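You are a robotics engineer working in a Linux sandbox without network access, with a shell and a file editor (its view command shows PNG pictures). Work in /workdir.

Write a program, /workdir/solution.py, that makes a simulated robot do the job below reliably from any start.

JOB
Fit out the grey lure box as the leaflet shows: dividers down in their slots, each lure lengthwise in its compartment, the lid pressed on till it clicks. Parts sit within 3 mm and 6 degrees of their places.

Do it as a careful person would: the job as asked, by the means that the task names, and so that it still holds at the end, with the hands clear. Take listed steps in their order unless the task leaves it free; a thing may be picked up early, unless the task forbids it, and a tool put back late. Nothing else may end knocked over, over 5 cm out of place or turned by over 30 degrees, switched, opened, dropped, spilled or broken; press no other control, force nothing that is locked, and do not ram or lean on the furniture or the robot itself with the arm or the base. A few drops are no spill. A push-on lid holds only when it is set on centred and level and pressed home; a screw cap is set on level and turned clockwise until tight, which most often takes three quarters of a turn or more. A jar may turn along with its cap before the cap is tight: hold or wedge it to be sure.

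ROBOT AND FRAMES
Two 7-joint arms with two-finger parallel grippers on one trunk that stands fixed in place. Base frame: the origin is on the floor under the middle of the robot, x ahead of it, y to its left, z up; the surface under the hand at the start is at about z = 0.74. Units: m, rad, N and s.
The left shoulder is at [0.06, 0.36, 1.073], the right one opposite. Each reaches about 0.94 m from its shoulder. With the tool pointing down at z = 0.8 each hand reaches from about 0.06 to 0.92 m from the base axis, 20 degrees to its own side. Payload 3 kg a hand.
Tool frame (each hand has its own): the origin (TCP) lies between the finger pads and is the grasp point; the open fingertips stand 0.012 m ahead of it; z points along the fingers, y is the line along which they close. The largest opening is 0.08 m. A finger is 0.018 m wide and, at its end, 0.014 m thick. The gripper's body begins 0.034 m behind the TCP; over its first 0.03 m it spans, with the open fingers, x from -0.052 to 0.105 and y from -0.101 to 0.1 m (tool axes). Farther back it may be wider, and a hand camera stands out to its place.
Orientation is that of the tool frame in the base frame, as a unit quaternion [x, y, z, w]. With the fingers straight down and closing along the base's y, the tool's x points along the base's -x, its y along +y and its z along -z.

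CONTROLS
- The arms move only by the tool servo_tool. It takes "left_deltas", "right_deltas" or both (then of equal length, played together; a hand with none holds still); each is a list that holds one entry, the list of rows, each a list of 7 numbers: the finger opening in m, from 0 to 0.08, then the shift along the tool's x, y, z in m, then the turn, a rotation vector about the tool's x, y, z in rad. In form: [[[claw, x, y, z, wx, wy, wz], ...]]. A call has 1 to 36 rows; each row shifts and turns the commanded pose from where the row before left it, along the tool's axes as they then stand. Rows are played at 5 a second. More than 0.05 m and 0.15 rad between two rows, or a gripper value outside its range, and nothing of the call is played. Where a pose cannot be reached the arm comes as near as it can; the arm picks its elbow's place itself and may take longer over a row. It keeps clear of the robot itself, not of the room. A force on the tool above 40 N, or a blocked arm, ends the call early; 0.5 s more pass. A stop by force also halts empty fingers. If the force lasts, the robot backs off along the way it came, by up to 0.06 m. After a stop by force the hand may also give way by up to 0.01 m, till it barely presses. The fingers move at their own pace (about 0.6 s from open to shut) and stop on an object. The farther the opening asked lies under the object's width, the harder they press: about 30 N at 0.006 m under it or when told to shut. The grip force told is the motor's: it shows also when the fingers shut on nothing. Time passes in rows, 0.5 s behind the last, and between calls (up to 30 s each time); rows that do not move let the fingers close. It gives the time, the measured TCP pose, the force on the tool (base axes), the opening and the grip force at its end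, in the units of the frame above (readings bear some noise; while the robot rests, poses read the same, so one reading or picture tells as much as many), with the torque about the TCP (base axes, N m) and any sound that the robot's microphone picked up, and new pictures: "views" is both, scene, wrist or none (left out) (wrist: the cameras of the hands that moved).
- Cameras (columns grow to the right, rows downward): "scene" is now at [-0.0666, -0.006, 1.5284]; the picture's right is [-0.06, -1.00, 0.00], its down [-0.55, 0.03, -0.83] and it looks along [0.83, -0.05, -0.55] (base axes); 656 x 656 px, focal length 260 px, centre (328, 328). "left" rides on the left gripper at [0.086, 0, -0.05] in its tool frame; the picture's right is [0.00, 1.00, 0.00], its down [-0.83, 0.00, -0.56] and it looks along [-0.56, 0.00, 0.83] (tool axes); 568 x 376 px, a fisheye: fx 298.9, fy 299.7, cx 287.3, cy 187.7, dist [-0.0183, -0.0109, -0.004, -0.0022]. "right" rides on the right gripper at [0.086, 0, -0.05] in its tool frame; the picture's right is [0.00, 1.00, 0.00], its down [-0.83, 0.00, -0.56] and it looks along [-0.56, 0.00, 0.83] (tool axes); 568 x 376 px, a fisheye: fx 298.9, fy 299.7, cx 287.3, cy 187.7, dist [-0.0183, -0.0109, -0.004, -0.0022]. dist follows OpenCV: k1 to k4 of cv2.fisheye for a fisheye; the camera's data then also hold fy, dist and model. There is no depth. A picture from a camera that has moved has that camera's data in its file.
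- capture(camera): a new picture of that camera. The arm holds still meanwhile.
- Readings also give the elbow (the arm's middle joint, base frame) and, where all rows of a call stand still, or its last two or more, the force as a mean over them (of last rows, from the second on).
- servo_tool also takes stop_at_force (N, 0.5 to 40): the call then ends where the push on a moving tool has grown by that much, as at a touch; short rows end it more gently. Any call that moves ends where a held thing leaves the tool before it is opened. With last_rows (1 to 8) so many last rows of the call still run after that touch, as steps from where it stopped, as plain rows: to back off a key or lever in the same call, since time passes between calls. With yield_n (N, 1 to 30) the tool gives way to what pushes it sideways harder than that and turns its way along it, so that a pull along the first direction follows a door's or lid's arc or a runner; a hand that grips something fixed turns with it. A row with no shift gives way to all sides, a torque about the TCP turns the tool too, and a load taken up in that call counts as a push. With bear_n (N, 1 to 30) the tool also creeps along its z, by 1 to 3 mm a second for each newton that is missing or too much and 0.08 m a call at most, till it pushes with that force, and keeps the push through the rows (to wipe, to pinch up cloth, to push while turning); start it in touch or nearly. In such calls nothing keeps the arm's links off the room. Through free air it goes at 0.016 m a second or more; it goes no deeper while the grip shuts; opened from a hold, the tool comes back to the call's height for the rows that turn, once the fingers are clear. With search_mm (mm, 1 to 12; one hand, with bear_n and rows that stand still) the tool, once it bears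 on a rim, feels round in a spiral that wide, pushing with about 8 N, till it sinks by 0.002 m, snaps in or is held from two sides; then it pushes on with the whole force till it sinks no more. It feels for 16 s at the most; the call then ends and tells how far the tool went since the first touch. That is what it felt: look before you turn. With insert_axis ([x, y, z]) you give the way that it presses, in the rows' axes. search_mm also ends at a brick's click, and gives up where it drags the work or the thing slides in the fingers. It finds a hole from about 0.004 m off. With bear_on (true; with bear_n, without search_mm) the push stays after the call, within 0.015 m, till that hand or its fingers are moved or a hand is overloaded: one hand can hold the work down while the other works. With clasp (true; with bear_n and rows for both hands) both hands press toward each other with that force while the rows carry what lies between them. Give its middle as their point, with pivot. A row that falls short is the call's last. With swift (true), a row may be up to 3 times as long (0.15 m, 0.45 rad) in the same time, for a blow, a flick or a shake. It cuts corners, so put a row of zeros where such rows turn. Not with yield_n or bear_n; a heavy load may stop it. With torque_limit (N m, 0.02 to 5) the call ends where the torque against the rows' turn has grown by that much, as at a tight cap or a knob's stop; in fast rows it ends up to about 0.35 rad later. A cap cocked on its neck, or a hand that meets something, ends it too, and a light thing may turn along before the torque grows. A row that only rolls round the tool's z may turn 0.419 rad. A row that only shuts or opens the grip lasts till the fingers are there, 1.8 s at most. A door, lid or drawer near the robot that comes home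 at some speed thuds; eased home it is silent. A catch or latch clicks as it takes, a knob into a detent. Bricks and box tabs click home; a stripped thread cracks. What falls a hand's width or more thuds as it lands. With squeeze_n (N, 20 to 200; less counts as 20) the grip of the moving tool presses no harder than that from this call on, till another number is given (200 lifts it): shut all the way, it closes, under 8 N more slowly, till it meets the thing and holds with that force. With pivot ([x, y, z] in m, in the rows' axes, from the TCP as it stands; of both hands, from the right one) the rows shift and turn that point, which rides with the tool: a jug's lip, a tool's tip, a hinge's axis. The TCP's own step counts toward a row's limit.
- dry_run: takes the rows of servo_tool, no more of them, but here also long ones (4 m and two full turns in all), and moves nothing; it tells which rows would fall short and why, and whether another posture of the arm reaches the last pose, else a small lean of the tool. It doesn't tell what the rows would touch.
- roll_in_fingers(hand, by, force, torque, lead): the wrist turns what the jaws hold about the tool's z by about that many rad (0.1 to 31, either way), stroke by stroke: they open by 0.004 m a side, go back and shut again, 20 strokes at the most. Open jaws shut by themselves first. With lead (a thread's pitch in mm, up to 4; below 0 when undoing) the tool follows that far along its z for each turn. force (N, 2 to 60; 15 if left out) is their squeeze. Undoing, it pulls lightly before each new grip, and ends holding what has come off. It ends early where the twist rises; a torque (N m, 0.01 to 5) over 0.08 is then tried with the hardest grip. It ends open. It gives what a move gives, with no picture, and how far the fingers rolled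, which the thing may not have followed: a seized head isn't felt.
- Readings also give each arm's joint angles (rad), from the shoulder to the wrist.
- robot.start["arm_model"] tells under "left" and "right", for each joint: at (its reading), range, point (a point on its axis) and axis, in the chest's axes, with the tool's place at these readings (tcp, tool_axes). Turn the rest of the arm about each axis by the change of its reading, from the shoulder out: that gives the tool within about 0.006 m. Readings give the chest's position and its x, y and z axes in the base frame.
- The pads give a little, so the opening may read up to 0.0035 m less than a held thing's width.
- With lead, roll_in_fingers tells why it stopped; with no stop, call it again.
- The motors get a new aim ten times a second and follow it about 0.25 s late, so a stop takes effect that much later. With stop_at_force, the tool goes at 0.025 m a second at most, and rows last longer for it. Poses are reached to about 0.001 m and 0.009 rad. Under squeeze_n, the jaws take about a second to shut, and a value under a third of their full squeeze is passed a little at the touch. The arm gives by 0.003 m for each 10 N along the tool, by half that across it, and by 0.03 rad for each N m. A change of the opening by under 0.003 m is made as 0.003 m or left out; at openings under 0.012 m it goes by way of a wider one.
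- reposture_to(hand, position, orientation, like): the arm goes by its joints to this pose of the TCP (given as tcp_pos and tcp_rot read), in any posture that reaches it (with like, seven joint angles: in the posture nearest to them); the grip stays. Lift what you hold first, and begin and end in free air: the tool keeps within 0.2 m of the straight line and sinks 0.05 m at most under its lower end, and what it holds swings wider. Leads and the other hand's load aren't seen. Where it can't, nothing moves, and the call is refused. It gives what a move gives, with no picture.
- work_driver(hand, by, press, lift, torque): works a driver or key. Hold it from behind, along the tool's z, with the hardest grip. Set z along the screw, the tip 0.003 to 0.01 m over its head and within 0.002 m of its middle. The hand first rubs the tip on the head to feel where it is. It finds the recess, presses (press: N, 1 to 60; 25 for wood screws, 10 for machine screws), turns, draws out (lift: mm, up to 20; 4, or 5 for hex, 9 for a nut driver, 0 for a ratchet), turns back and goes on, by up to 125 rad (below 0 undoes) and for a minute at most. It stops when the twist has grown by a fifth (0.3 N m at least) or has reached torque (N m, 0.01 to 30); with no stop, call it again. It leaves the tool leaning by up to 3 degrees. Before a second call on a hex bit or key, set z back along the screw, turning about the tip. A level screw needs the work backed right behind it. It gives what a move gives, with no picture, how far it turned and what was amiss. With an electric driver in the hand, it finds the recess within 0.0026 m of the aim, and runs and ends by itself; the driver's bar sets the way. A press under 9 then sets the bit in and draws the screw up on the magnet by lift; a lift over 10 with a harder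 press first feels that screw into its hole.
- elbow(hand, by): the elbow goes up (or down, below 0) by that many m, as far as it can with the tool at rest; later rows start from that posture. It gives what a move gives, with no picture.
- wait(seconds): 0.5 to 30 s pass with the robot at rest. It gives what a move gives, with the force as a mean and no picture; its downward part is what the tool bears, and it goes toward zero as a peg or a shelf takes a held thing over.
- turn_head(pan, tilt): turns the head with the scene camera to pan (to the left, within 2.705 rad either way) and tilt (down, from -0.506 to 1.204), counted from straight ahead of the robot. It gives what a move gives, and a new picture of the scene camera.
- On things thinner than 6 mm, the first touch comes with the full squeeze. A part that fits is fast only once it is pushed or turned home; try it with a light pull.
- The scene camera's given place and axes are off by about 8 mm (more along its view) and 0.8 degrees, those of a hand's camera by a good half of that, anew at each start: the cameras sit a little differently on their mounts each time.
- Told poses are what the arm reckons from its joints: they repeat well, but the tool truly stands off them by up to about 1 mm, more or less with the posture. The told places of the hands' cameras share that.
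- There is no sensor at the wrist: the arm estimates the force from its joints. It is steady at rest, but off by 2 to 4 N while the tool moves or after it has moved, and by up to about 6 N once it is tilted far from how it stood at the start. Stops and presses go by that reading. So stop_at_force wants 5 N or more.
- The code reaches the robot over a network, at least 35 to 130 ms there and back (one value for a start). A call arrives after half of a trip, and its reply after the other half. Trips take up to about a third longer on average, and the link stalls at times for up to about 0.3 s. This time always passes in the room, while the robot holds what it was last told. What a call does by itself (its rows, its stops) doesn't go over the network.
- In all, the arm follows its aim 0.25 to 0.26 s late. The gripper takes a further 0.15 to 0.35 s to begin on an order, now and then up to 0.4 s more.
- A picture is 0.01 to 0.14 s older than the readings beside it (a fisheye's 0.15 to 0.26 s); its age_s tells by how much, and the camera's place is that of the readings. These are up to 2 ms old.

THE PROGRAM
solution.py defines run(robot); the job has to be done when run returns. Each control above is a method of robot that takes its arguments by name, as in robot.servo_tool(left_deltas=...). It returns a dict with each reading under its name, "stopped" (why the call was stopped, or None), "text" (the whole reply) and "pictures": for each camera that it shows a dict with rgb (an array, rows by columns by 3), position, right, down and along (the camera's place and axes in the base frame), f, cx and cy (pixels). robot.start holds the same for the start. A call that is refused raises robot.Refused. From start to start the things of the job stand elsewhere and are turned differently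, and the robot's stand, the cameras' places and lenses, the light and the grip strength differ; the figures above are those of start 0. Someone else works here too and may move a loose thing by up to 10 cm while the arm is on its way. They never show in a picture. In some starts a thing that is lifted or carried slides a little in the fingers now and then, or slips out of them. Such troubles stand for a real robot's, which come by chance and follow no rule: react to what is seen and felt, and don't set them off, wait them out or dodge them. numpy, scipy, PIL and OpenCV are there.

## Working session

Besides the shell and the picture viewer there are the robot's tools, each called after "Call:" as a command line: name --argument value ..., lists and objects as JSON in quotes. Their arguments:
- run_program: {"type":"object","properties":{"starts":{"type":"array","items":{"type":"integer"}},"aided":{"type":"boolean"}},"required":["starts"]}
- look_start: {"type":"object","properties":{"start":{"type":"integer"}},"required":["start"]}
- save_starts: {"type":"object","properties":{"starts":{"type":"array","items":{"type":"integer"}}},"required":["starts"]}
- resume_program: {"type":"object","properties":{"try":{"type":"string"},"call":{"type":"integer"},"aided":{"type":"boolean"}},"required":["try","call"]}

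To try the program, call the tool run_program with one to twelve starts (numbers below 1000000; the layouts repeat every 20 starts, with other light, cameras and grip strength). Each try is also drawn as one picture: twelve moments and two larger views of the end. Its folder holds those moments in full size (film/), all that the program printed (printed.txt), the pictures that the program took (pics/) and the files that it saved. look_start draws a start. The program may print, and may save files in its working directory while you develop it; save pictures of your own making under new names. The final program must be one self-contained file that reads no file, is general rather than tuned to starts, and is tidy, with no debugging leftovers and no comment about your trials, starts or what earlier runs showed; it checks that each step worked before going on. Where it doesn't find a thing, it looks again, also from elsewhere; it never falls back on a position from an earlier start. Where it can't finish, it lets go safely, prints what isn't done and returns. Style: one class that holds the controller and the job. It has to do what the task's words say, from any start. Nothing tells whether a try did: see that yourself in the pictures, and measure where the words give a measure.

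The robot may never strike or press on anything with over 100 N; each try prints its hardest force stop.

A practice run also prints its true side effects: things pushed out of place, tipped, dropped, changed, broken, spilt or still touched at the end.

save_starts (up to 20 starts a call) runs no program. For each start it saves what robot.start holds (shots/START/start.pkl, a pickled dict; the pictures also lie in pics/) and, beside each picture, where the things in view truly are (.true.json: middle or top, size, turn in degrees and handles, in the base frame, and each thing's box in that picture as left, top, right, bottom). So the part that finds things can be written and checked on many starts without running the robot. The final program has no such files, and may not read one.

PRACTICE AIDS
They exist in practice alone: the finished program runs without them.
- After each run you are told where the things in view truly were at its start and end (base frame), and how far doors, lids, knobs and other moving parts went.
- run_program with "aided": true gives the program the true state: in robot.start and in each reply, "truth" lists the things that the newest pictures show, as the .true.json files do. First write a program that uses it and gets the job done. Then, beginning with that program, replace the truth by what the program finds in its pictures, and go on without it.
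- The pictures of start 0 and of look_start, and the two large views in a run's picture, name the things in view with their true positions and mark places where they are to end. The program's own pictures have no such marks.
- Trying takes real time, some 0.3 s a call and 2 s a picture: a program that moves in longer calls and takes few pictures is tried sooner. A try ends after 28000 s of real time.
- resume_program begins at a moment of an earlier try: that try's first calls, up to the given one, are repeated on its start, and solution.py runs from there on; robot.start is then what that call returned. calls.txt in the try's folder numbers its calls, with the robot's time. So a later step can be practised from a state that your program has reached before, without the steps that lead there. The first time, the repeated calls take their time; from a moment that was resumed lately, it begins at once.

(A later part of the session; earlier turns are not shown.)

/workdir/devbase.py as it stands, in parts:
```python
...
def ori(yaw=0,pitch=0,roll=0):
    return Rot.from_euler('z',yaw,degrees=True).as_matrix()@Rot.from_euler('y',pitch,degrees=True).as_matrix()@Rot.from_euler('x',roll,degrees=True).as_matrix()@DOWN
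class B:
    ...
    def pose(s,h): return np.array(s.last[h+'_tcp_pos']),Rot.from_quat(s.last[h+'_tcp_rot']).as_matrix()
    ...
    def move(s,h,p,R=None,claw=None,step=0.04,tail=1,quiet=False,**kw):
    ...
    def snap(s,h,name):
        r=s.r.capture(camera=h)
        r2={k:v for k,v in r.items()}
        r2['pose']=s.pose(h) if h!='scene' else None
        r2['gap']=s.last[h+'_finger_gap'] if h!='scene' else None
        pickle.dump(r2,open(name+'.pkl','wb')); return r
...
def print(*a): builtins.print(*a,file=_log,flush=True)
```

```bash
cd /workdir; ls; cat cam.py; cat devbase.py; cat show.py; cat mk.sh; ls runs
```

```text
cam.py
devbase.py
e1.py
e2.py
e3.py
e4.py
e5.py
e6.py
e7.py
e8.py
mk.sh
pics
runs
shots
show.py
solution.py
start0
tab.py
v
import numpy as np, cv2, json, pickle
def project(p, P):
    P=np.asarray(P,float); d=P-np.asarray(p['position'])
    x=d@np.asarray(p['right']); y=d@np.asarray(p['down']); z=d@np.asarray(p['along'])
    if p.get('model')=='fisheye':
        r=np.hypot(x,y); th=np.arctan2(r,z); k=p['dist']; t2=th*th
        td=th*(1+t2*(k[0]+t2*(k[1]+t2*(k[2]+t2*k[3]))))
        s=td/np.maximum(r,1e-9)
        return np.stack([p['cx']+p['f']*x*s,p['cy']+p['fy']*y*s],-1)
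    return np.stack([p['cx']+p['f']*x/z,p['cy']+p['f']*y/z],-1)
def ortho(p,c,w,h,z,res):
    "top view: up = +x, left = +y"
    ys=c[1]+w/2-(np.arange(int(w/res))+.5)*res; xs=c[0]+h/2-(np.arange(int(h/res))+.5)*res
    Y,X=np.meshgrid(ys,xs); uv=project(p,np.stack([X,Y,np.full_like(X,z)],-1)).astype(np.float32)
    return cv2.remap(p['rgb'],uv[...,0],uv[...,1],cv2.INTER_CUBIC)
def load(path):
    p=json.load(open(path.replace('.png','.json'))); p['rgb']=cv2.imread(path)[...,::-1].copy(); return p
def truth(s):
    th={}
    for c in ['scene','left','right']:
        for t in json.load(open(f'/workdir/shots/{s}/pics/000_{c}.true.json'))['things']:
            th[(t['name'],tuple(t['centre']))]=t
    return list(th.values())
def save(path,im): cv2.imwrite(path,np.ascontiguousarray(im[...,::-1]))
def ray(p,uv):
    uv=np.asarray(uv,float)
    if p.get('model')=='fisheye':
        x=(uv[...,0]-p['cx'])/p['f']; y=(uv[...,1]-p['cy'])/p['fy']; td=np.hypot(x,y); th=td.copy(); k=p['dist']
        for _ in range(10):
            t2=th*th; th=td/(1+t2*(k[0]+t2*(k[1]+t2*(k[2]+t2*k[3]))))
        s=np.sin(th)/np.maximum(td,1e-9); d=np.stack([x*s,y*s,np.cos(th)],-1)
    else:
        d=np.stack([(uv[...,0]-p['cx'])/p['f'],(uv[...,1]-p['cy'])/p['f'],np.ones(uv.shape[:-1])],-1)
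    return d@np.array([p['right'],p['down'],p['along']])
def hit(p,uv,z):
    d=ray(p,uv); o=np.asarray(p['position']); return o+d*((z-o[2])/d[...,2:3])
import numpy as np, cv2, pickle
from scipy.spatial.transform import Rotation as Rot
DOWN=np.diag([-1.,1.,-1.])
def ori(yaw=0,pitch=0,roll=0):
    return Rot.from_euler('z',yaw,degrees=True).as_matrix()@Rot.from_euler('y',pitch,degrees=True).as_matrix()@Rot.from_euler('x',roll,degrees=True).as_matrix()@DOWN
class B:
    def __init__(s,robot):
        s.r=robot; s.last=robot.start; s.claw={h:robot.start[h+'_finger_gap'] for h in('left','right')}; s.n=0
        s.claw={h:min(0.08,v) for h,v in s.claw.items()}
        s.cmd={h:s.pose(h) for h in s.claw}
    def pose(s,h): return np.array(s.last[h+'_tcp_pos']),Rot.from_quat(s.last[h+'_tcp_rot']).as_matrix()
    def rows(s,h,p,R,claw,step=0.04,turn=0.13):
        p0,R0=s.cmd[h]; rv=Rot.from_matrix(R0.T@R).as_rotvec(); d=np.asarray(p)-p0
        n=max(1,int(np.ceil(max(np.linalg.norm(d)/step,np.linalg.norm(rv)/turn))))
        out=[];Rk=R0
        for i in range(n):
            out.append([claw,*(Rk.T@d/n),*(rv/n)]); Rk=Rk@Rot.from_rotvec(rv/n).as_matrix()
        return [[float(v) for v in r] for r in out]
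    def move(s,h,p,R=None,claw=None,step=0.04,tail=1,quiet=False,**kw):
        if claw is not None: s.claw[h]=claw
        if R is None: R=s.cmd[h][1]
        p=np.array(p,float)
        rows=s.rows(h,p,R,s.claw[h],step)+[[s.claw[h],0,0,0,0,0,0]]*tail
        for i in range(0,len(rows),36):
            s.last=s.r.servo_tool(**{h+'_deltas':[rows[i:i+36]]},**kw)
            if s.last['stopped']: break
        q,Q=s.pose(h)
        s.cmd[h]=(q,R) if s.last['stopped'] else (p,R)
        if not quiet or s.last['stopped']: print(h[0],np.round(p,4),'err',np.round((q-p)*1000,1),np.round(Rot.from_matrix(Q@R.T).as_rotvec(degrees=True),1),'F',s.last[h+'_force'],'gap',s.last[h+'_finger_gap'],s.last[h+'_grip_force'],(s.last['stopped'] or '')[:60],s.snd(),'t',s.last['time_s'])
        return s.last
    def snd(s): return [l for l in s.last['text'].split('\n') if 'sound' in l or 'hear' in l or 'click' in l] or ''
    def still(s,h,claw=None,n=1,**kw):
        if claw is not None: s.claw[h]=claw
        s.last=s.r.servo_tool(**{h+'_deltas':[[[s.claw[h],0,0,0,0,0,0]]*n]},**kw)
        print(h[0],'still',s.last[h+'_tcp_pos'],'F',s.last[h+'_force'],'gap',s.last[h+'_finger_gap'],s.last[h+'_grip_force'],s.last['stopped'] or '',s.snd(),'t',s.last['time_s'])
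        return s.last
    def snap(s,h,name):
        r=s.r.capture(camera=h)
        r2={k:v for k,v in r.items()}
        r2['pose']=s.pose(h) if h!='scene' else None
        r2['gap']=s.last[h+'_finger_gap'] if h!='scene' else None
        pickle.dump(r2,open(name+'.pkl','wb')); return r
    def tell(s,h,name,key,c):
        r=s.snap(h,name)
        print('   ##',name,[(np.round((np.array(t['centre'])-c)*1000).astype(int).tolist(),t['yaw'],t['tilt'],t['foot_top_z']) for t in r['truth'] if key in t['name']])
        return r['truth']
    def campose(s,h,campos,R):
        return np.asarray(campos)-R@np.array([0.086,0,-0.05])
import builtins
_log=open('log.txt','w')
def print(*a): builtins.print(*a,file=_log,flush=True)
import sys,pickle
from cam import *
def pic(f):
    r=pickle.load(open(f,'rb')); return list(r['pictures'].values())[0]
if __name__=='__main__':
    d=sys.argv[1]; out=sys.argv[2]; k=float(sys.argv[3]); cols=int(sys.argv[4])
    ims=[cv2.resize(pic(f'{d}/{n}.pkl')['rgb'][::-1,::-1],None,fx=k,fy=k,interpolation=cv2.INTER_CUBIC) for n in sys.argv[5:]]
    while len(ims)%cols: ims.append(ims[0]*0)
    save(out,np.vstack([np.hstack(ims[i:i+cols]) for i in range(0,len(ims),cols)]))
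#!/bin/bash
cat devbase.py $1 > solution.py
002_start1
003_start6
004_start6
005_start6
006_start0
006_start1
006_start10
006_start14
006_start2
006_start5
007_start1
008_start2
009_start4
010_start4
```

View /workdir/start0/pics/000_scene.png

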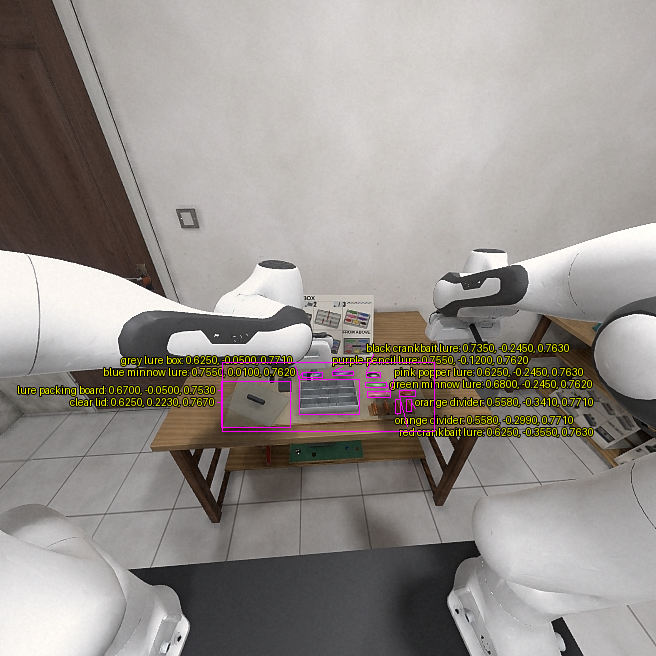

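```bash
cd /workdir; cat e4.py; echo ------; cat e8.py; cat runs/006_start1/log.txt | head -150
```

```text
SH={'left':np.array([0.06,0.36]),'right':np.array([0.06,-0.36])}
def run(robot):
    b=B(robot); T={t['name'].split()[0]:t for t in robot.start['truth']}
    c=np.array(T['grey']['centre']); c[2]=0
    PARK={'left':[0.40,0.50,1.02],'right':[0.40,-0.50,1.02]}
    cur=[None]
    def use(h):
        if cur[0] not in (None,h):
            o=cur[0]; p=b.cmd[o][0].copy(); p[2]=max(p[2],0.92); b.move(o,p,quiet=True); b.move(o,PARK[o],ori(),quiet=True)
        if cur[0]!=h: b.move(h,[c[0],c[1]+(0.15 if h=='left' else -0.15),0.95],quiet=True)
        cur[0]=h
    def best(*pts): return min(SH,key=lambda h:max(np.linalg.norm(np.array(p[:2])-SH[h]) for p in pts))
    def find(tr,key,near=None):
        L=[np.array(t['centre']) for t in tr if key in t['name']]
        if not L: return None
        return L[0] if near is None else min(L,key=lambda p:np.linalg.norm(p[:2]-near[:2]))
    def rel(h,name,key):
        tr=b.snap(h,name)['truth']; p,R=b.pose(h); L=[t for t in tr if key in t['name']]
        if L:
            t=min(L,key=lambda t:np.linalg.norm(np.array(t['centre'])-p))
            print('REL',name,np.round(R.T@(np.array(t['centre'])-p)*1000,1),t['yaw'],t['tilt'],'box',np.round((np.array(t['centre'])-c)*1000),'gap',b.last[h+'_finger_gap'])
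        return tr
    for h in PARK: b.move(h,PARK[h],ori(),quiet=True)
    b.snap('scene','scene')
    for h in ('left','right'):
        use(h); sg=1 if h=='right' else -1
        for k,(yaw,pitch,back,up) in enumerate([(0,0,0.12,0.26),(0,12,0.07,0.15),(0,-12,0.14,0.13),(sg*45,0,0.11,0.15),(sg*90,0,0.13,0.15),(sg*-30,0,0.11,0.15)]):
            R=ori(yaw,pitch); d=np.array([np.cos(np.radians(yaw)),np.sin(np.radians(yaw)),0])
            b.move(h,b.campose(h,c+[0,0,0.788+up]-d*back,R),R,claw=0.08); b.snap(h,f'cal_{h}{k}')
    slots=[(0.0445,0),(0,0),(-0.0445,0.0353),(-0.0445,-0.0353)]
    R=ori()
    for k,sl in enumerate(slots):
        p=c+[-0.067,-0.165-0.042*k,0]; q=c+[*sl,0]; h=best(p,q); use(h)
        b.move(h,p+[0,0,0.83],R,claw=0.02,quiet=True); rel(h,f'div{k}_above','orange')
        b.move(h,p+[0,0,0.785],R,step=0.015,stop_at_force=10); 
        b.still(h,0.0); rel(h,f'div{k}_shut','orange')
        b.move(h,p+[0,0,0.83],R,step=0.015); rel(h,f'div{k}_held','orange')
        b.move(h,q+[0,0,0.82],R); rel(h,f'div{k}_over','orange')
        b.move(h,q+[0,0,0.78],R,step=0.004,stop_at_force=6)
        b.still(h,0.014)
        b.move(h,q+[0,0,0.84],R,step=0.015,quiet=True); rel(h,f'div{k}_done','orange')
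    lures=dict(green=(0.0445,0.053,0.010),pink=(0,0.053,0.010),red=(-0.0445,0.0707,0.006),black=(-0.0445,-0.0707,0.006),purple=(0,-0.053,0.005),blue=(0.0445,-0.053,0.010),yellow=(-0.0445,0,0))
    for n,(x,y,o) in lures.items():
        P=np.array(T[n]['centre']); q=c+[x,y-o,0]; h=best(P,q); use(h)
        R=ori(0 if n=='yellow' else 90 if h=='right' else -90); claw=0.074 if n=='yellow' else 0.036
        for a in range(3):
            p=P+[0,-o,0]
            b.move(h,[*p[:2],0.85],R,claw=claw,quiet=True); tr=rel(h,f'{n}{a}_above',n)
            P2=find(tr,n)
            if P2 is not None and np.linalg.norm(P2-P)>0.003: P=P2; print('MOVED',n,P-T[n]['centre']); continue
            b.move(h,p+[0,0,0.006],R,step=0.02,stop_at_force=8)
            g=b.still(h,0.0)[h+'_finger_gap']; tr=rel(h,f'{n}{a}_shut',n)
            if g<0.01:
                b.move(h,[*p[:2],0.90],R,claw=claw,quiet=True); P2=find(b.snap(h,f'{n}{a}_lost')['truth']+b.r.capture(camera='scene')['truth'],n); P=P2; print('MOVED',n,P-T[n]['centre']); continue
            b.move(h,[*p[:2],0.82],R,step=0.02); rel(h,f'{n}{a}_held',n)
            b.move(h,q+[0,0,0.82],R,quiet=True)
            b.move(h,q+[0,0,0.802],R,step=0.01,stop_at_force=8); rel(h,f'{n}{a}_over',n)
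            g2=b.last[h+'_finger_gap']
            b.still(h,min(0.08,g+0.008))
            b.move(h,q+[0,0,0.86],R,quiet=True); tr=rel(h,f'{n}{a}_done',n)
            break
    h='left'; use(h); 
    b.move(h,b.campose(h,c+[-0.05,0,0.95],ori(0,12)),ori(0,12),claw=0.08); tr=b.snap(h,'full')['truth']
    t=([t for t in tr if 'clear' in t['name']] or [T['clear']])[0]
    p=np.array(t['centre']); p[2]=0; yaw=(t['yaw']+150)%180-150; R=ori(yaw)
    b.move(h,b.campose(h,p+[-0.10,0,0.96],ori()),ori()); b.snap(h,'lid_far')
    b.move(h,p+[0,0,0.86],R,claw=0.04); rel(h,'lid_above','clear')
    b.move(h,p+[0,0,0.779],R,step=0.02,stop_at_force=10)
    b.still(h,0.0); rel(h,'lid_shut','clear')
    b.move(h,p+[0,0,0.83],R,step=0.02); rel(h,'lid_held','clear')
    R=ori(-90)
    b.move(h,c+[0,0,0.83],R)
    b.move(h,c+[0,0,0.82],R,step=0.01); rel(h,'lid_over','clear')
    b.move(h,c+[0,0,0.795],R,step=0.003,stop_at_force=6); 
    if b.last[h+'_tcp_pos'][2]<0.811: b.move(h,c+[0,0,0.785],R,step=0.002,stop_at_force=30)
    b.still(h,0.04)
    b.move(h,c+[0,0,0.9],R); rel(h,'lid_done','clear')
------
def run(robot):
    b=B(robot); T={t['name'].split()[0]:t for t in robot.start['truth']}
    c=np.array(T['grey']['centre']); c[2]=0
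    b.move('left',[0.40,0.55,1.02],ori(),quiet=True)
    h='right'; R=ori(90)
    def where(n):
        L=[t for t in robot.capture(camera=h)['truth'] if n in t['name']]
        return L[0] if L else None
    def mv(p,R,**k): return b.move(h,p,R,quiet=True,**k)
    def fine(p):
        mv(p,R)
        for i in range(3):
            e=p-b.pose(h)[0]
            if np.abs(e).max()<0.0005: break
            mv(b.cmd[h][0]+0.7*e,R)
    home=np.array(T['green']['centre'])
    for n,o,(x,y) in (('green',0.010,(0.0445,0.053)),('blue',0.010,(0,0.053)),('pink',0.010,(-0.0445,0.053))):
        P=np.array(T[n]['centre'])
        for k in range(25):
            for a in range(3):
                p=P+[0,-o,0]; p[2]=home[2]
                mv([*p[:2],0.82],R,claw=0.04)
                mv(p+[0,0,0.006],R,step=0.02,stop_at_force=10)
                mv(p+[0,0,0.006],R,claw=0,tail=4); g=b.last[h+'_finger_gap']
                if g>0.015: break
                mv([*p[:2],0.88],R,claw=0.04); P=np.array(where(n)['centre'])
            mv([*p[:2],0.82],R)
            q=c+[x,y-o,0]
            mv(q+[0,0,0.82],R); fine(q+[0,0,0.802]); t0=where(n)
            mv(b.cmd[h][0],R,claw=g+0.008,tail=5); mv(q+[0,0,0.83],R); t1=where(n)
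            if t0 is None or t1 is None: print(n,'lost'); break
            P=np.array(t1['centre'])
            print('DROP',n,*np.round((P-t0['centre'])*1000).astype(int),t0['tilt'],t1['foot_top_z'][1])
            off=np.array([0,0.038,0]); w=np.array([q[0],P[1]+0.038,0]); mv(w+[0,0,0.81],R,claw=0.0095); fine(w+[0,0,0.803]); mv(w+[0,0,0.773],R,step=0.004,stop_at_force=6)
            if b.last[h+'_tcp_pos'][2]>0.785: print('DROP lost: blocked'); break
            mv(b.cmd[h][0],R,claw=0,tail=4); print('TAIL',b.last[h+'_tcp_pos'][2],b.last[h+'_finger_gap'])
            if k<2: b.snap(h,f'{n}{k}')
            z=b.cmd[h][0][2]
            mv(w+[0,0,0.83],R,step=0.015); t=where(n); print('LIFT',t and (t['centre'],t['tilt']))
            if k<2: b.snap(h,f'{n}{k}up')
            if t is None or t['centre'][2]<0.79: print('DROP lost: tail'); break
            mv([*(home+off)[:2],0.83],R); mv([*(home+off)[:2],z-0.003],R,stop_at_force=8); mv(b.cmd[h][0],R,claw=b.last[h+'_finger_gap']+0.01,tail=4)
            mv([*(home+off)[:2],0.83],R); P=np.array(where(n)['centre'])
        mv(b.cmd[h][0]+[0,0,0.06],R)cat: runs/006_start1/log.txt: No such file or directory
```

```bash
cd /workdir; ls runs/006_start1; python3 show.py runs/006_start1 v/a.png 1 3 cal_left0 cal_left1 cal_left2 cal_left3 cal_left4 cal_left5 cal_right0 cal_right4 full
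```

```text
black0_above.pkl
black0_done.pkl
black0_held.pkl
black0_over.pkl
black0_shut.pkl
blue0_above.pkl
blue0_done.pkl
blue0_held.pkl
blue0_over.pkl
blue0_shut.pkl
cal_left0.pkl
cal_left1.pkl
cal_left2.pkl
cal_left3.pkl
cal_left4.pkl
cal_left5.pkl
cal_right0.pkl
cal_right1.pkl
cal_right2.pkl
cal_right3.pkl
cal_right4.pkl
cal_right5.pkl
calls.txt
div0_above.pkl
div0_done.pkl
div0_held.pkl
div0_over.pkl
div0_shut.pkl
div1_above.pkl
div1_done.pkl
div1_held.pkl
div1_over.pkl
div1_shut.pkl
div2_above.pkl
div2_done.pkl
div2_held.pkl
div2_over.pkl
div2_shut.pkl
div3_above.pkl
div3_done.pkl
div3_held.pkl
div3_over.pkl
div3_shut.pkl
film
film.png
full.pkl
green0_above.pkl
green0_done.pkl
green0_held.pkl
green0_over.pkl
green0_shut.pkl
lid_above.pkl
lid_done.pkl
lid_far.pkl
lid_held.pkl
lid_over.pkl
lid_shut.pkl
pics
pink0_above.pkl
pink0_done.pkl
pink0_held.pkl
pink0_over.pkl
pink0_shut.pkl
printed.txt
purple0_above.pkl
purple0_done.pkl
purple0_held.pkl
purple0_over.pkl
purple0_shut.pkl
red0_above.pkl
red0_done.pkl
red0_held.pkl
red0_over.pkl
red0_shut.pkl
scene.pkl
solution.py
yellow0_above.pkl
yellow0_done.pkl
yellow0_held.pkl
yellow0_over.pkl
yellow0_shut.pkl
```

View /workdir/v/a.png

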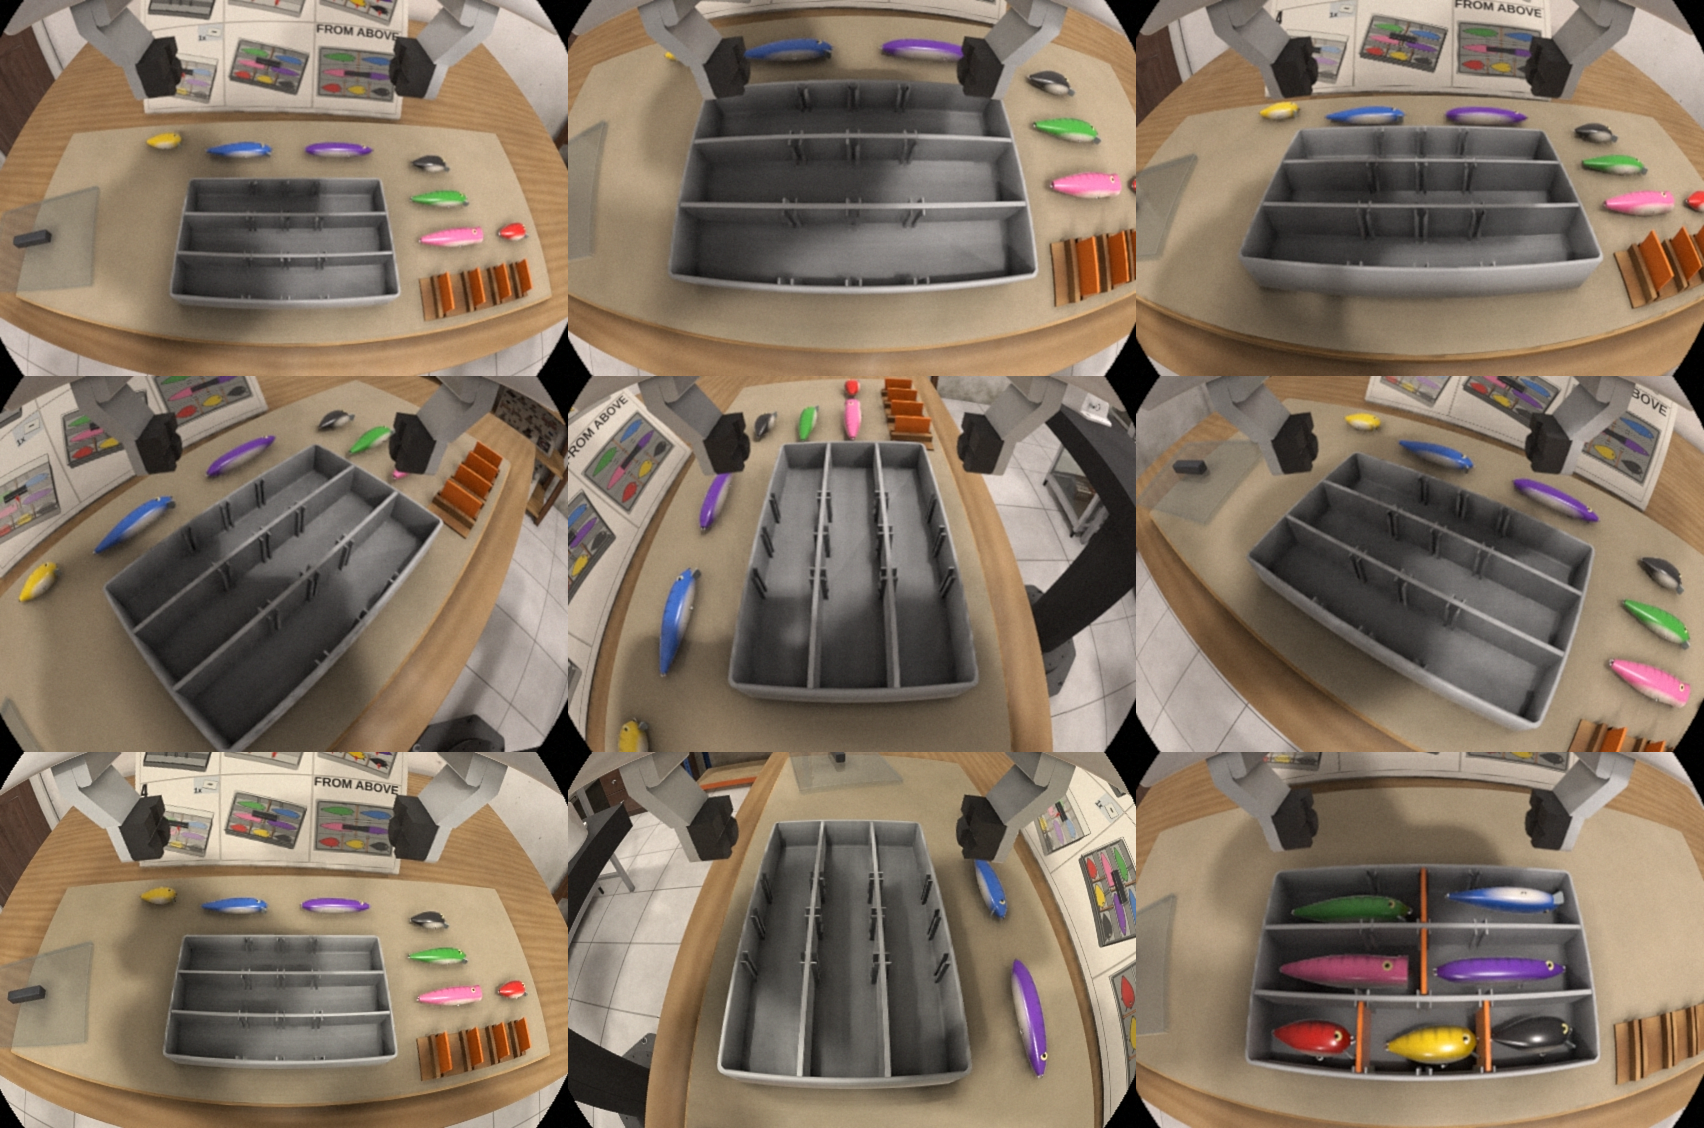

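```bash
cd /workdir; cat > e9.py <<'EOF'
SH={'left':np.array([0.06,0.36]),'right':np.array([0.06,-0.36])}
def run(robot):
    b=B(robot); T={t['name'].split()[0]:t for t in robot.start['truth']}
    c=np.array(T['grey']['centre']); c[2]=0
    PARK={'left':[0.40,0.50,1.02],'right':[0.40,-0.50,1.02]}
    cur=[None]
    def use(h):
        if cur[0] not in (None,h):
            o=cur[0]; p=b.cmd[o][0].copy(); p[2]=max(p[2],0.92); b.move(o,p,quiet=True); b.move(o,PARK[o],ori(),quiet=True)
        if cur[0]!=h: b.move(h,[c[0],c[1]+(0.15 if h=='left' else -0.15),0.95],quiet=True)
        cur[0]=h
    def best(*pts): return min(SH,key=lambda h:max(np.linalg.norm(np.array(p[:2])-SH[h]) for p in pts))
    for h in PARK: b.move(h,PARK[h],ori(),quiet=True)
    def where(n,name=None):
        tr=(b.snap(h,name) if name else robot.capture(camera=h))['truth']
        L=[t for t in tr if n in t['name']]
        return L[0] if L else None
    def mv(p,R,**k): return b.move(h,p,R,quiet=True,**k)
    def fine(p,R):
        mv(p,R)
        for i in range(3):
            e=p-b.pose(h)[0]
            if np.abs(e).max()<0.0005: break
            mv(b.cmd[h][0]+0.7*e,R)
    lures=dict(green=(0.0445,0.053,0.010),pink=(0,0.053,0.010),red=(-0.0445,0.0707,0.006),black=(-0.0445,-0.0707,0.006),purple=(0,-0.053,0.005),blue=(0.0445,-0.053,0.010))
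    dz=0.009
    for n,(x,y,o) in lures.items():
        P=np.array(T[n]['centre']) if n in T else c+dict(red=(0,-.305,.763),black=(.11,-.195,.763),pink=(0,-.195,.763),green=(.055,-.195,.762),purple=(.13,-.07,.762),blue=(.13,.06,.762))[n]
        q=c+[x,y-o,0]; h=best(P,q); use(h)
        R=ori(90 if h=='right' else -90)
        for a in range(4):
            p=P+[0,-o,0]
            mv([*p[:2],0.85],R,claw=0.036); t=where(n)
            if t is not None and np.linalg.norm(np.array(t['centre'])-P)>0.002: P=np.array(t['centre']); print('MOVED',n); continue
            mv(p+[0,0,dz+0.005],R,step=0.02,stop_at_force=8); fine(p+[0,0,dz],R)
            mv(b.cmd[h][0],R,claw=0,tail=4); g=b.last[h+'_finger_gap']
            mv([*p[:2],0.815],R,step=0.02); 
            if b.last[h+'_finger_gap']<0.01 or b.last['stopped']:
                mv([*p[:2],0.90],R,claw=0.036); t=where(n) or [t for t in robot.capture(camera='scene')['truth'] if n in t['name']][0]; P=np.array(t['centre']); print('MISSED',n); continue
            mv(q+[0,0,0.815],R); fine(q+[0,0,0.801],R); t0=where(n,n+'_over'); tcp=b.pose(h)[0]
            mv(b.cmd[h][0],R,claw=g+0.008,tail=5); mv(q+[0,0,0.86],R); t1=where(n,n+'_done')
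            if t0 and t1: print('DROP',n,h[0],'inhand',*np.round((np.array(t0['centre'])-tcp)*1000).astype(int),t0['tilt'],'gap',g,'fell',*np.round((np.array(t1['centre'])-t0['centre'])*1000).astype(int),t1['tilt'],t1['foot_top_z'])
            break
EOF
./mk.sh e9.py
```

```text
(no output)
```

Call:
run_program --starts '[1,2,3,7,8,9]' --aided true

```text
start 1: the program ran to its end; ended at 162 s after 108 calls; force stops 0; side effects: none; picture: runs/011_start1/film.png
truly, at the start (base frame, m): orange divider middle [0.558, -0.015, 0.771], turned -90.0 degrees; orange divider middle [0.558, -0.057, 0.771], turned -90.0 degrees; orange divider middle [0.558, -0.099, 0.771], turned -90.0 degrees; orange divider middle [0.558, -0.141, 0.771], turned -90.0 degrees; green minnow lure middle [0.68, -0.045, 0.762], turned -75.0 degrees; blue minnow lure middle [0.755, 0.21, 0.762], turned -75.0 degrees; pink popper lure middle [0.625, -0.045, 0.763], turned -88.0 degrees; purple pencil lure middle [0.755, 0.08, 0.762], turned -74.0 degrees; red crankbait lure middle [0.625, -0.155, 0.763], turned -80.0 degrees; yellow crankbait lure middle [0.775, 0.32, 0.763], turned -80.0 degrees; black crankbait lure middle [0.735, -0.045, 0.763], turned -80.0 degrees; clear lid middle [0.605, 0.495, 0.767], turned 104.0 degrees; grey lure box middle [0.625, 0.15, 0.771], turned -90.0 degrees; lure packing board middle [0.67, 0.15, 0.753], turned -90.0 degrees
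truly, at the end (base frame, m): orange divider middle [0.558, -0.015, 0.771], turned -90.0 degrees; orange divider middle [0.558, -0.057, 0.771], turned -90.0 degrees; orange divider middle [0.558, -0.099, 0.771], turned -90.0 degrees; orange divider middle [0.558, -0.141, 0.771], turned -90.0 degrees; green minnow lure middle [0.672, 0.203, 0.766], turned -90.0 degrees; blue minnow lure middle [0.662, 0.095, 0.768], turned -9.0 degrees; pink popper lure middle [0.625, 0.203, 0.767], turned -91.0 degrees; purple pencil lure middle [0.624, 0.097, 0.766], turned -94.0 degrees; red crankbait lure middle [0.58, 0.22, 0.767], turned -93.0 degrees; yellow crankbait lure middle [0.775, 0.32, 0.763], turned -77.0 degrees; black crankbait lure middle [0.581, 0.079, 0.767], turned -93.0 degrees; clear lid middle [0.605, 0.495, 0.767], turned 104.0 degrees; grey lure box middle [0.625, 0.15, 0.771], turned -90.0 degrees; lure packing board middle [0.67, 0.15, 0.753], turned -90.0 degrees; lure box leaflet middle [0.946, 0.172, 0.873], turned -93.0 degrees

start 2: the program ran to its end; ended at 139 s after 96 calls; force stops 0; side effects: none; picture: runs/011_start2/film.png
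truly, at the start (base frame, m): orange divider middle [0.408, -0.165, 0.771], turned -90.0 degrees; orange divider middle [0.408, -0.207, 0.771], turned -90.0 degrees; orange divider middle [0.408, -0.249, 0.771], turned -90.0 degrees; orange divider middle [0.408, -0.291, 0.771], turned -90.0 degrees; green minnow lure middle [0.53, -0.195, 0.762], turned -75.0 degrees; blue minnow lure middle [0.605, 0.06, 0.762], turned -75.0 degrees; pink popper lure middle [0.475, -0.195, 0.763], turned -88.0 degrees; purple pencil lure middle [0.605, -0.07, 0.762], turned -75.0 degrees; red crankbait lure middle [0.475, -0.305, 0.763], turned -81.0 degrees; yellow crankbait lure middle [0.625, 0.17, 0.763], turned -81.0 degrees; black crankbait lure middle [0.585, -0.195, 0.763], turned -81.0 degrees; clear lid middle [0.466, 0.24, 0.767], turned -14.0 degrees; lure box leaflet middle [0.819, 0.022, 0.873], turned -88.0 degrees; grey lure box middle [0.475, 0.0, 0.771], turned -90.0 degrees; lure packing board middle [0.52, 0.0, 0.753], turned -90.0 degrees
truly, at the end (base frame, m): orange divider middle [0.408, -0.165, 0.771], turned -90.0 degrees; orange divider middle [0.408, -0.207, 0.771], turned -90.0 degrees; orange divider middle [0.408, -0.249, 0.771], turned -90.0 degrees; orange divider middle [0.408, -0.291, 0.771], turned -90.0 degrees; green minnow lure middle [0.52, 0.054, 0.766], turned -131.0 degrees; blue minnow lure middle [0.52, -0.053, 0.766], turned -108.0 degrees; pink popper lure middle [0.476, -0.052, 0.767], turned -63.0 degrees; purple pencil lure middle [0.477, -0.052, 0.785], turned -43.0 degrees; red crankbait lure middle [0.431, 0.071, 0.767], turned -106.0 degrees; yellow crankbait lure middle [0.625, 0.17, 0.763], turned -78.0 degrees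; black crankbait lure middle [0.431, -0.07, 0.767], turned -106.0 degrees; clear lid middle [0.466, 0.24, 0.767], turned -14.0 degrees; grey lure box middle [0.475, 0.0, 0.771], turned -90.0 degrees; lure packing board middle [0.52, 0.0, 0.753], turned -90.0 degrees; lure box leaflet middle [0.819, 0.022, 0.873], turned -88.0 degrees

start 3: the program ran to its end; ended at 140 s after 99 calls; force stops 0; side effects: none; picture: runs/011_start3/film.png
truly, at the start (base frame, m): orange divider middle [0.508, -0.165, 0.771], turned -90.0 degrees; orange divider middle [0.508, -0.207, 0.771], turned -90.0 degrees; orange divider middle [0.508, -0.249, 0.771], turned -90.0 degrees; orange divider middle [0.508, -0.291, 0.771], turned -90.0 degrees; green minnow lure middle [0.63, -0.195, 0.762], turned -76.0 degrees; blue minnow lure middle [0.705, 0.06, 0.762], turned -76.0 degrees; pink popper lure middle [0.575, -0.195, 0.763], turned -88.0 degrees; purple pencil lure middle [0.705, -0.07, 0.762], turned -76.0 degrees; red crankbait lure middle [0.575, -0.305, 0.763], turned -81.0 degrees; yellow crankbait lure middle [0.725, 0.17, 0.763], turned -81.0 degrees; black crankbait lure middle [0.685, -0.195, 0.763], turned -81.0 degrees; clear lid middle [0.58, 0.252, 0.767], turned -90.0 degrees; grey lure box middle [0.575, 0.0, 0.771], turned -90.0 degrees; lure packing board middle [0.62, 0.0, 0.753], turned -90.0 degrees; lure box leaflet middle [0.919, -0.03, 0.873], turned -82.0 degrees
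truly, at the end (base frame, m): orange divider middle [0.508, -0.165, 0.771], turned -90.0 degrees; orange divider middle [0.508, -0.207, 0.771], turned -90.0 degrees; orange divider middle [0.508, -0.249, 0.771], turned -90.0 degrees; orange divider middle [0.508, -0.291, 0.771], turned -90.0 degrees; green minnow lure middle [0.619, 0.054, 0.766], turned -100.0 degrees; blue minnow lure middle [0.619, -0.052, 0.766], turned -100.0 degrees; pink popper lure middle [0.574, 0.051, 0.767], turned -91.0 degrees; purple pencil lure middle [0.575, -0.053, 0.766], turned -100.0 degrees; red crankbait lure middle [0.529, 0.07, 0.767], turned -98.0 degrees; yellow crankbait lure middle [0.725, 0.17, 0.763], turned -79.0 degrees; black crankbait lure middle [0.532, -0.06, 0.767], turned -87.0 degrees; clear lid middle [0.58, 0.252, 0.767], turned -90.0 degrees; grey lure box middle [0.575, 0.0, 0.771], turned -90.0 degrees; lure packing board middle [0.62, 0.0, 0.753], turned -90.0 degrees; lure box leaflet middle [0.919, -0.03, 0.873], turned -82.0 degrees

start 7: the program ran to its end; ended at 148 s after 102 calls; force stops 0; side effects: none; picture: runs/011_start7/film.png
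truly, at the start (base frame, m): orange divider middle [0.458, -0.065, 0.771], turned -90.0 degrees; orange divider middle [0.458, -0.107, 0.771], turned -90.0 degrees; orange divider middle [0.458, -0.149, 0.771], turned -90.0 degrees; orange divider middle [0.458, -0.191, 0.771], turned -90.0 degrees; green minnow lure middle [0.58, -0.095, 0.762], turned -76.0 degrees; blue minnow lure middle [0.655, 0.16, 0.762], turned -76.0 degrees; pink popper lure middle [0.525, -0.095, 0.763], turned -88.0 degrees; purple pencil lure middle [0.655, 0.03, 0.762], turned -76.0 degrees; red crankbait lure middle [0.525, -0.205, 0.763], turned -81.0 degrees; yellow crankbait lure middle [0.675, 0.27, 0.763], turned -81.0 degrees; black crankbait lure middle [0.635, -0.095, 0.763], turned -81.0 degrees; clear lid middle [0.53, 0.352, 0.767], turned -90.0 degrees; grey lure box middle [0.525, 0.1, 0.771], turned -90.0 degrees; lure packing board middle [0.57, 0.1, 0.753], turned -90.0 degrees
truly, at the end (base frame, m): orange divider middle [0.458, -0.065, 0.771], turned -90.0 degrees; orange divider middle [0.458, -0.107, 0.771], turned -90.0 degrees; orange divider middle [0.458, -0.149, 0.771], turned -90.0 degrees; orange divider middle [0.458, -0.191, 0.771], turned -90.0 degrees; green minnow lure middle [0.569, 0.154, 0.766], turned -99.0 degrees; blue minnow lure middle [0.569, 0.048, 0.766], turned -116.0 degrees; pink popper lure middle [0.525, 0.153, 0.767], turned -92.0 degrees; purple pencil lure middle [0.524, 0.047, 0.766], turned -99.0 degrees; red crankbait lure middle [0.481, 0.171, 0.767], turned -97.0 degrees; yellow crankbait lure middle [0.675, 0.27, 0.763], turned -78.0 degrees; black crankbait lure middle [0.48, 0.03, 0.767], turned -96.0 degrees; clear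 lid middle [0.53, 0.352, 0.767], turned -90.0 degrees; grey lure box middle [0.525, 0.1, 0.771], turned -90.0 degrees; lure packing board middle [0.57, 0.1, 0.753], turned -90.0 degrees; lure box leaflet middle [0.857, 0.045, 0.873], turned -85.0 degrees

start 8: the program ran to its end; ended at 162 s after 114 calls; force stops 0; side effects: none; picture: runs/011_start8/film.png
truly, at the start (base frame, m): orange divider middle [0.508, -0.065, 0.771], turned -90.0 degrees; orange divider middle [0.508, -0.107, 0.771], turned -90.0 degrees; orange divider middle [0.508, -0.149, 0.771], turned -90.0 degrees; orange divider middle [0.508, -0.191, 0.771], turned -90.0 degrees; green minnow lure middle [0.63, -0.095, 0.762], turned -77.0 degrees; blue minnow lure middle [0.705, 0.16, 0.762], turned -77.0 degrees; pink popper lure middle [0.575, -0.095, 0.763], turned -88.0 degrees; purple pencil lure middle [0.705, 0.03, 0.762], turned -77.0 degrees; red crankbait lure middle [0.575, -0.205, 0.763], turned -82.0 degrees; yellow crankbait lure middle [0.725, 0.27, 0.763], turned -82.0 degrees; black crankbait lure middle [0.685, -0.095, 0.763], turned -82.0 degrees; clear lid middle [0.588, 0.378, 0.767], turned -99.0 degrees; grey lure box middle [0.575, 0.1, 0.771], turned -90.0 degrees; lure packing board middle [0.62, 0.1, 0.753], turned -90.0 degrees; lure box leaflet middle [0.887, 0.193, 0.873], turned -91.0 degrees
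truly, at the end (base frame, m): orange divider middle [0.508, -0.065, 0.771], turned -90.0 degrees; orange divider middle [0.508, -0.107, 0.771], turned -90.0 degrees; orange divider middle [0.508, -0.149, 0.771], turned -90.0 degrees; orange divider middle [0.508, -0.191, 0.771], turned -90.0 degrees; green minnow lure middle [0.619, 0.154, 0.766], turned -100.0 degrees; blue minnow lure middle [0.619, 0.048, 0.766], turned -99.0 degrees; pink popper lure middle [0.575, 0.153, 0.767], turned -91.0 degrees; purple pencil lure middle [0.575, 0.047, 0.766], turned -100.0 degrees; red crankbait lure middle [0.53, 0.171, 0.767], turned -97.0 degrees; yellow crankbait lure middle [0.725, 0.27, 0.763], turned -79.0 degrees; black crankbait lure middle [0.53, 0.03, 0.767], turned -97.0 degrees; clear lid middle [0.588, 0.378, 0.767], turned -99.0 degrees; grey lure box middle [0.575, 0.1, 0.771], turned -90.0 degrees; lure packing board middle [0.62, 0.1, 0.753], turned -90.0 degrees; lure box leaflet middle [0.887, 0.193, 0.873], turned -91.0 degrees

start 9: the program ran to its end; ended at 129 s after 85 calls; force stops 0; side effects: none; picture: runs/011_start9/film.png
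truly, at the start (base frame, m): orange divider middle [0.408, -0.165, 0.771], turned -90.0 degrees; orange divider middle [0.408, -0.207, 0.771], turned -90.0 degrees; orange divider middle [0.408, -0.249, 0.771], turned -90.0 degrees; orange divider middle [0.408, -0.291, 0.771], turned -90.0 degrees; green minnow lure middle [0.53, -0.195, 0.762], turned -75.0 degrees; blue minnow lure middle [0.605, 0.06, 0.762], turned -75.0 degrees; pink popper lure middle [0.475, -0.195, 0.763], turned -88.0 degrees; purple pencil lure middle [0.605, -0.07, 0.762], turned -74.0 degrees; red crankbait lure middle [0.475, -0.305, 0.763], turned -80.0 degrees; yellow crankbait lure middle [0.625, 0.17, 0.763], turned -80.0 degrees; black crankbait lure middle [0.585, -0.195, 0.763], turned -80.0 degrees; clear lid middle [0.455, 0.266, 0.767], turned 58.0 degrees; grey lure box middle [0.475, 0.0, 0.771], turned -90.0 degrees; lure packing board middle [0.52, 0.0, 0.753], turned -90.0 degrees; lure box leaflet middle [0.809, 0.055, 0.873], turned -97.0 degrees
truly, at the end (base frame, m): orange divider middle [0.408, -0.165, 0.771], turned -90.0 degrees; orange divider middle [0.408, -0.207, 0.771], turned -90.0 degrees; orange divider middle [0.408, -0.249, 0.771], turned -90.0 degrees; orange divider middle [0.408, -0.291, 0.771], turned -90.0 degrees; green minnow lure middle [0.519, 0.053, 0.766], turned -98.0 degrees; blue minnow lure middle [0.519, -0.052, 0.766], turned -113.0 degrees; pink popper lure middle [0.475, 0.053, 0.767], turned -91.0 degrees; purple pencil lure middle [0.475, -0.053, 0.766], turned -99.0 degrees; red crankbait lure middle [0.431, 0.071, 0.767], turned -95.0 degrees; yellow crankbait lure middle [0.625, 0.17, 0.763], turned -77.0 degrees;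 black crankbait lure middle [0.431, -0.071, 0.767], turned -95.0 degrees; clear lid middle [0.455, 0.266, 0.767], turned 58.0 degrees; grey lure box middle [0.475, 0.0, 0.771], turned -90.0 degrees; lure packing board middle [0.52, 0.0, 0.753], turned -90.0 degrees; lure box leaflet middle [0.809, 0.055, 0.873], turned -97.0 degrees
```

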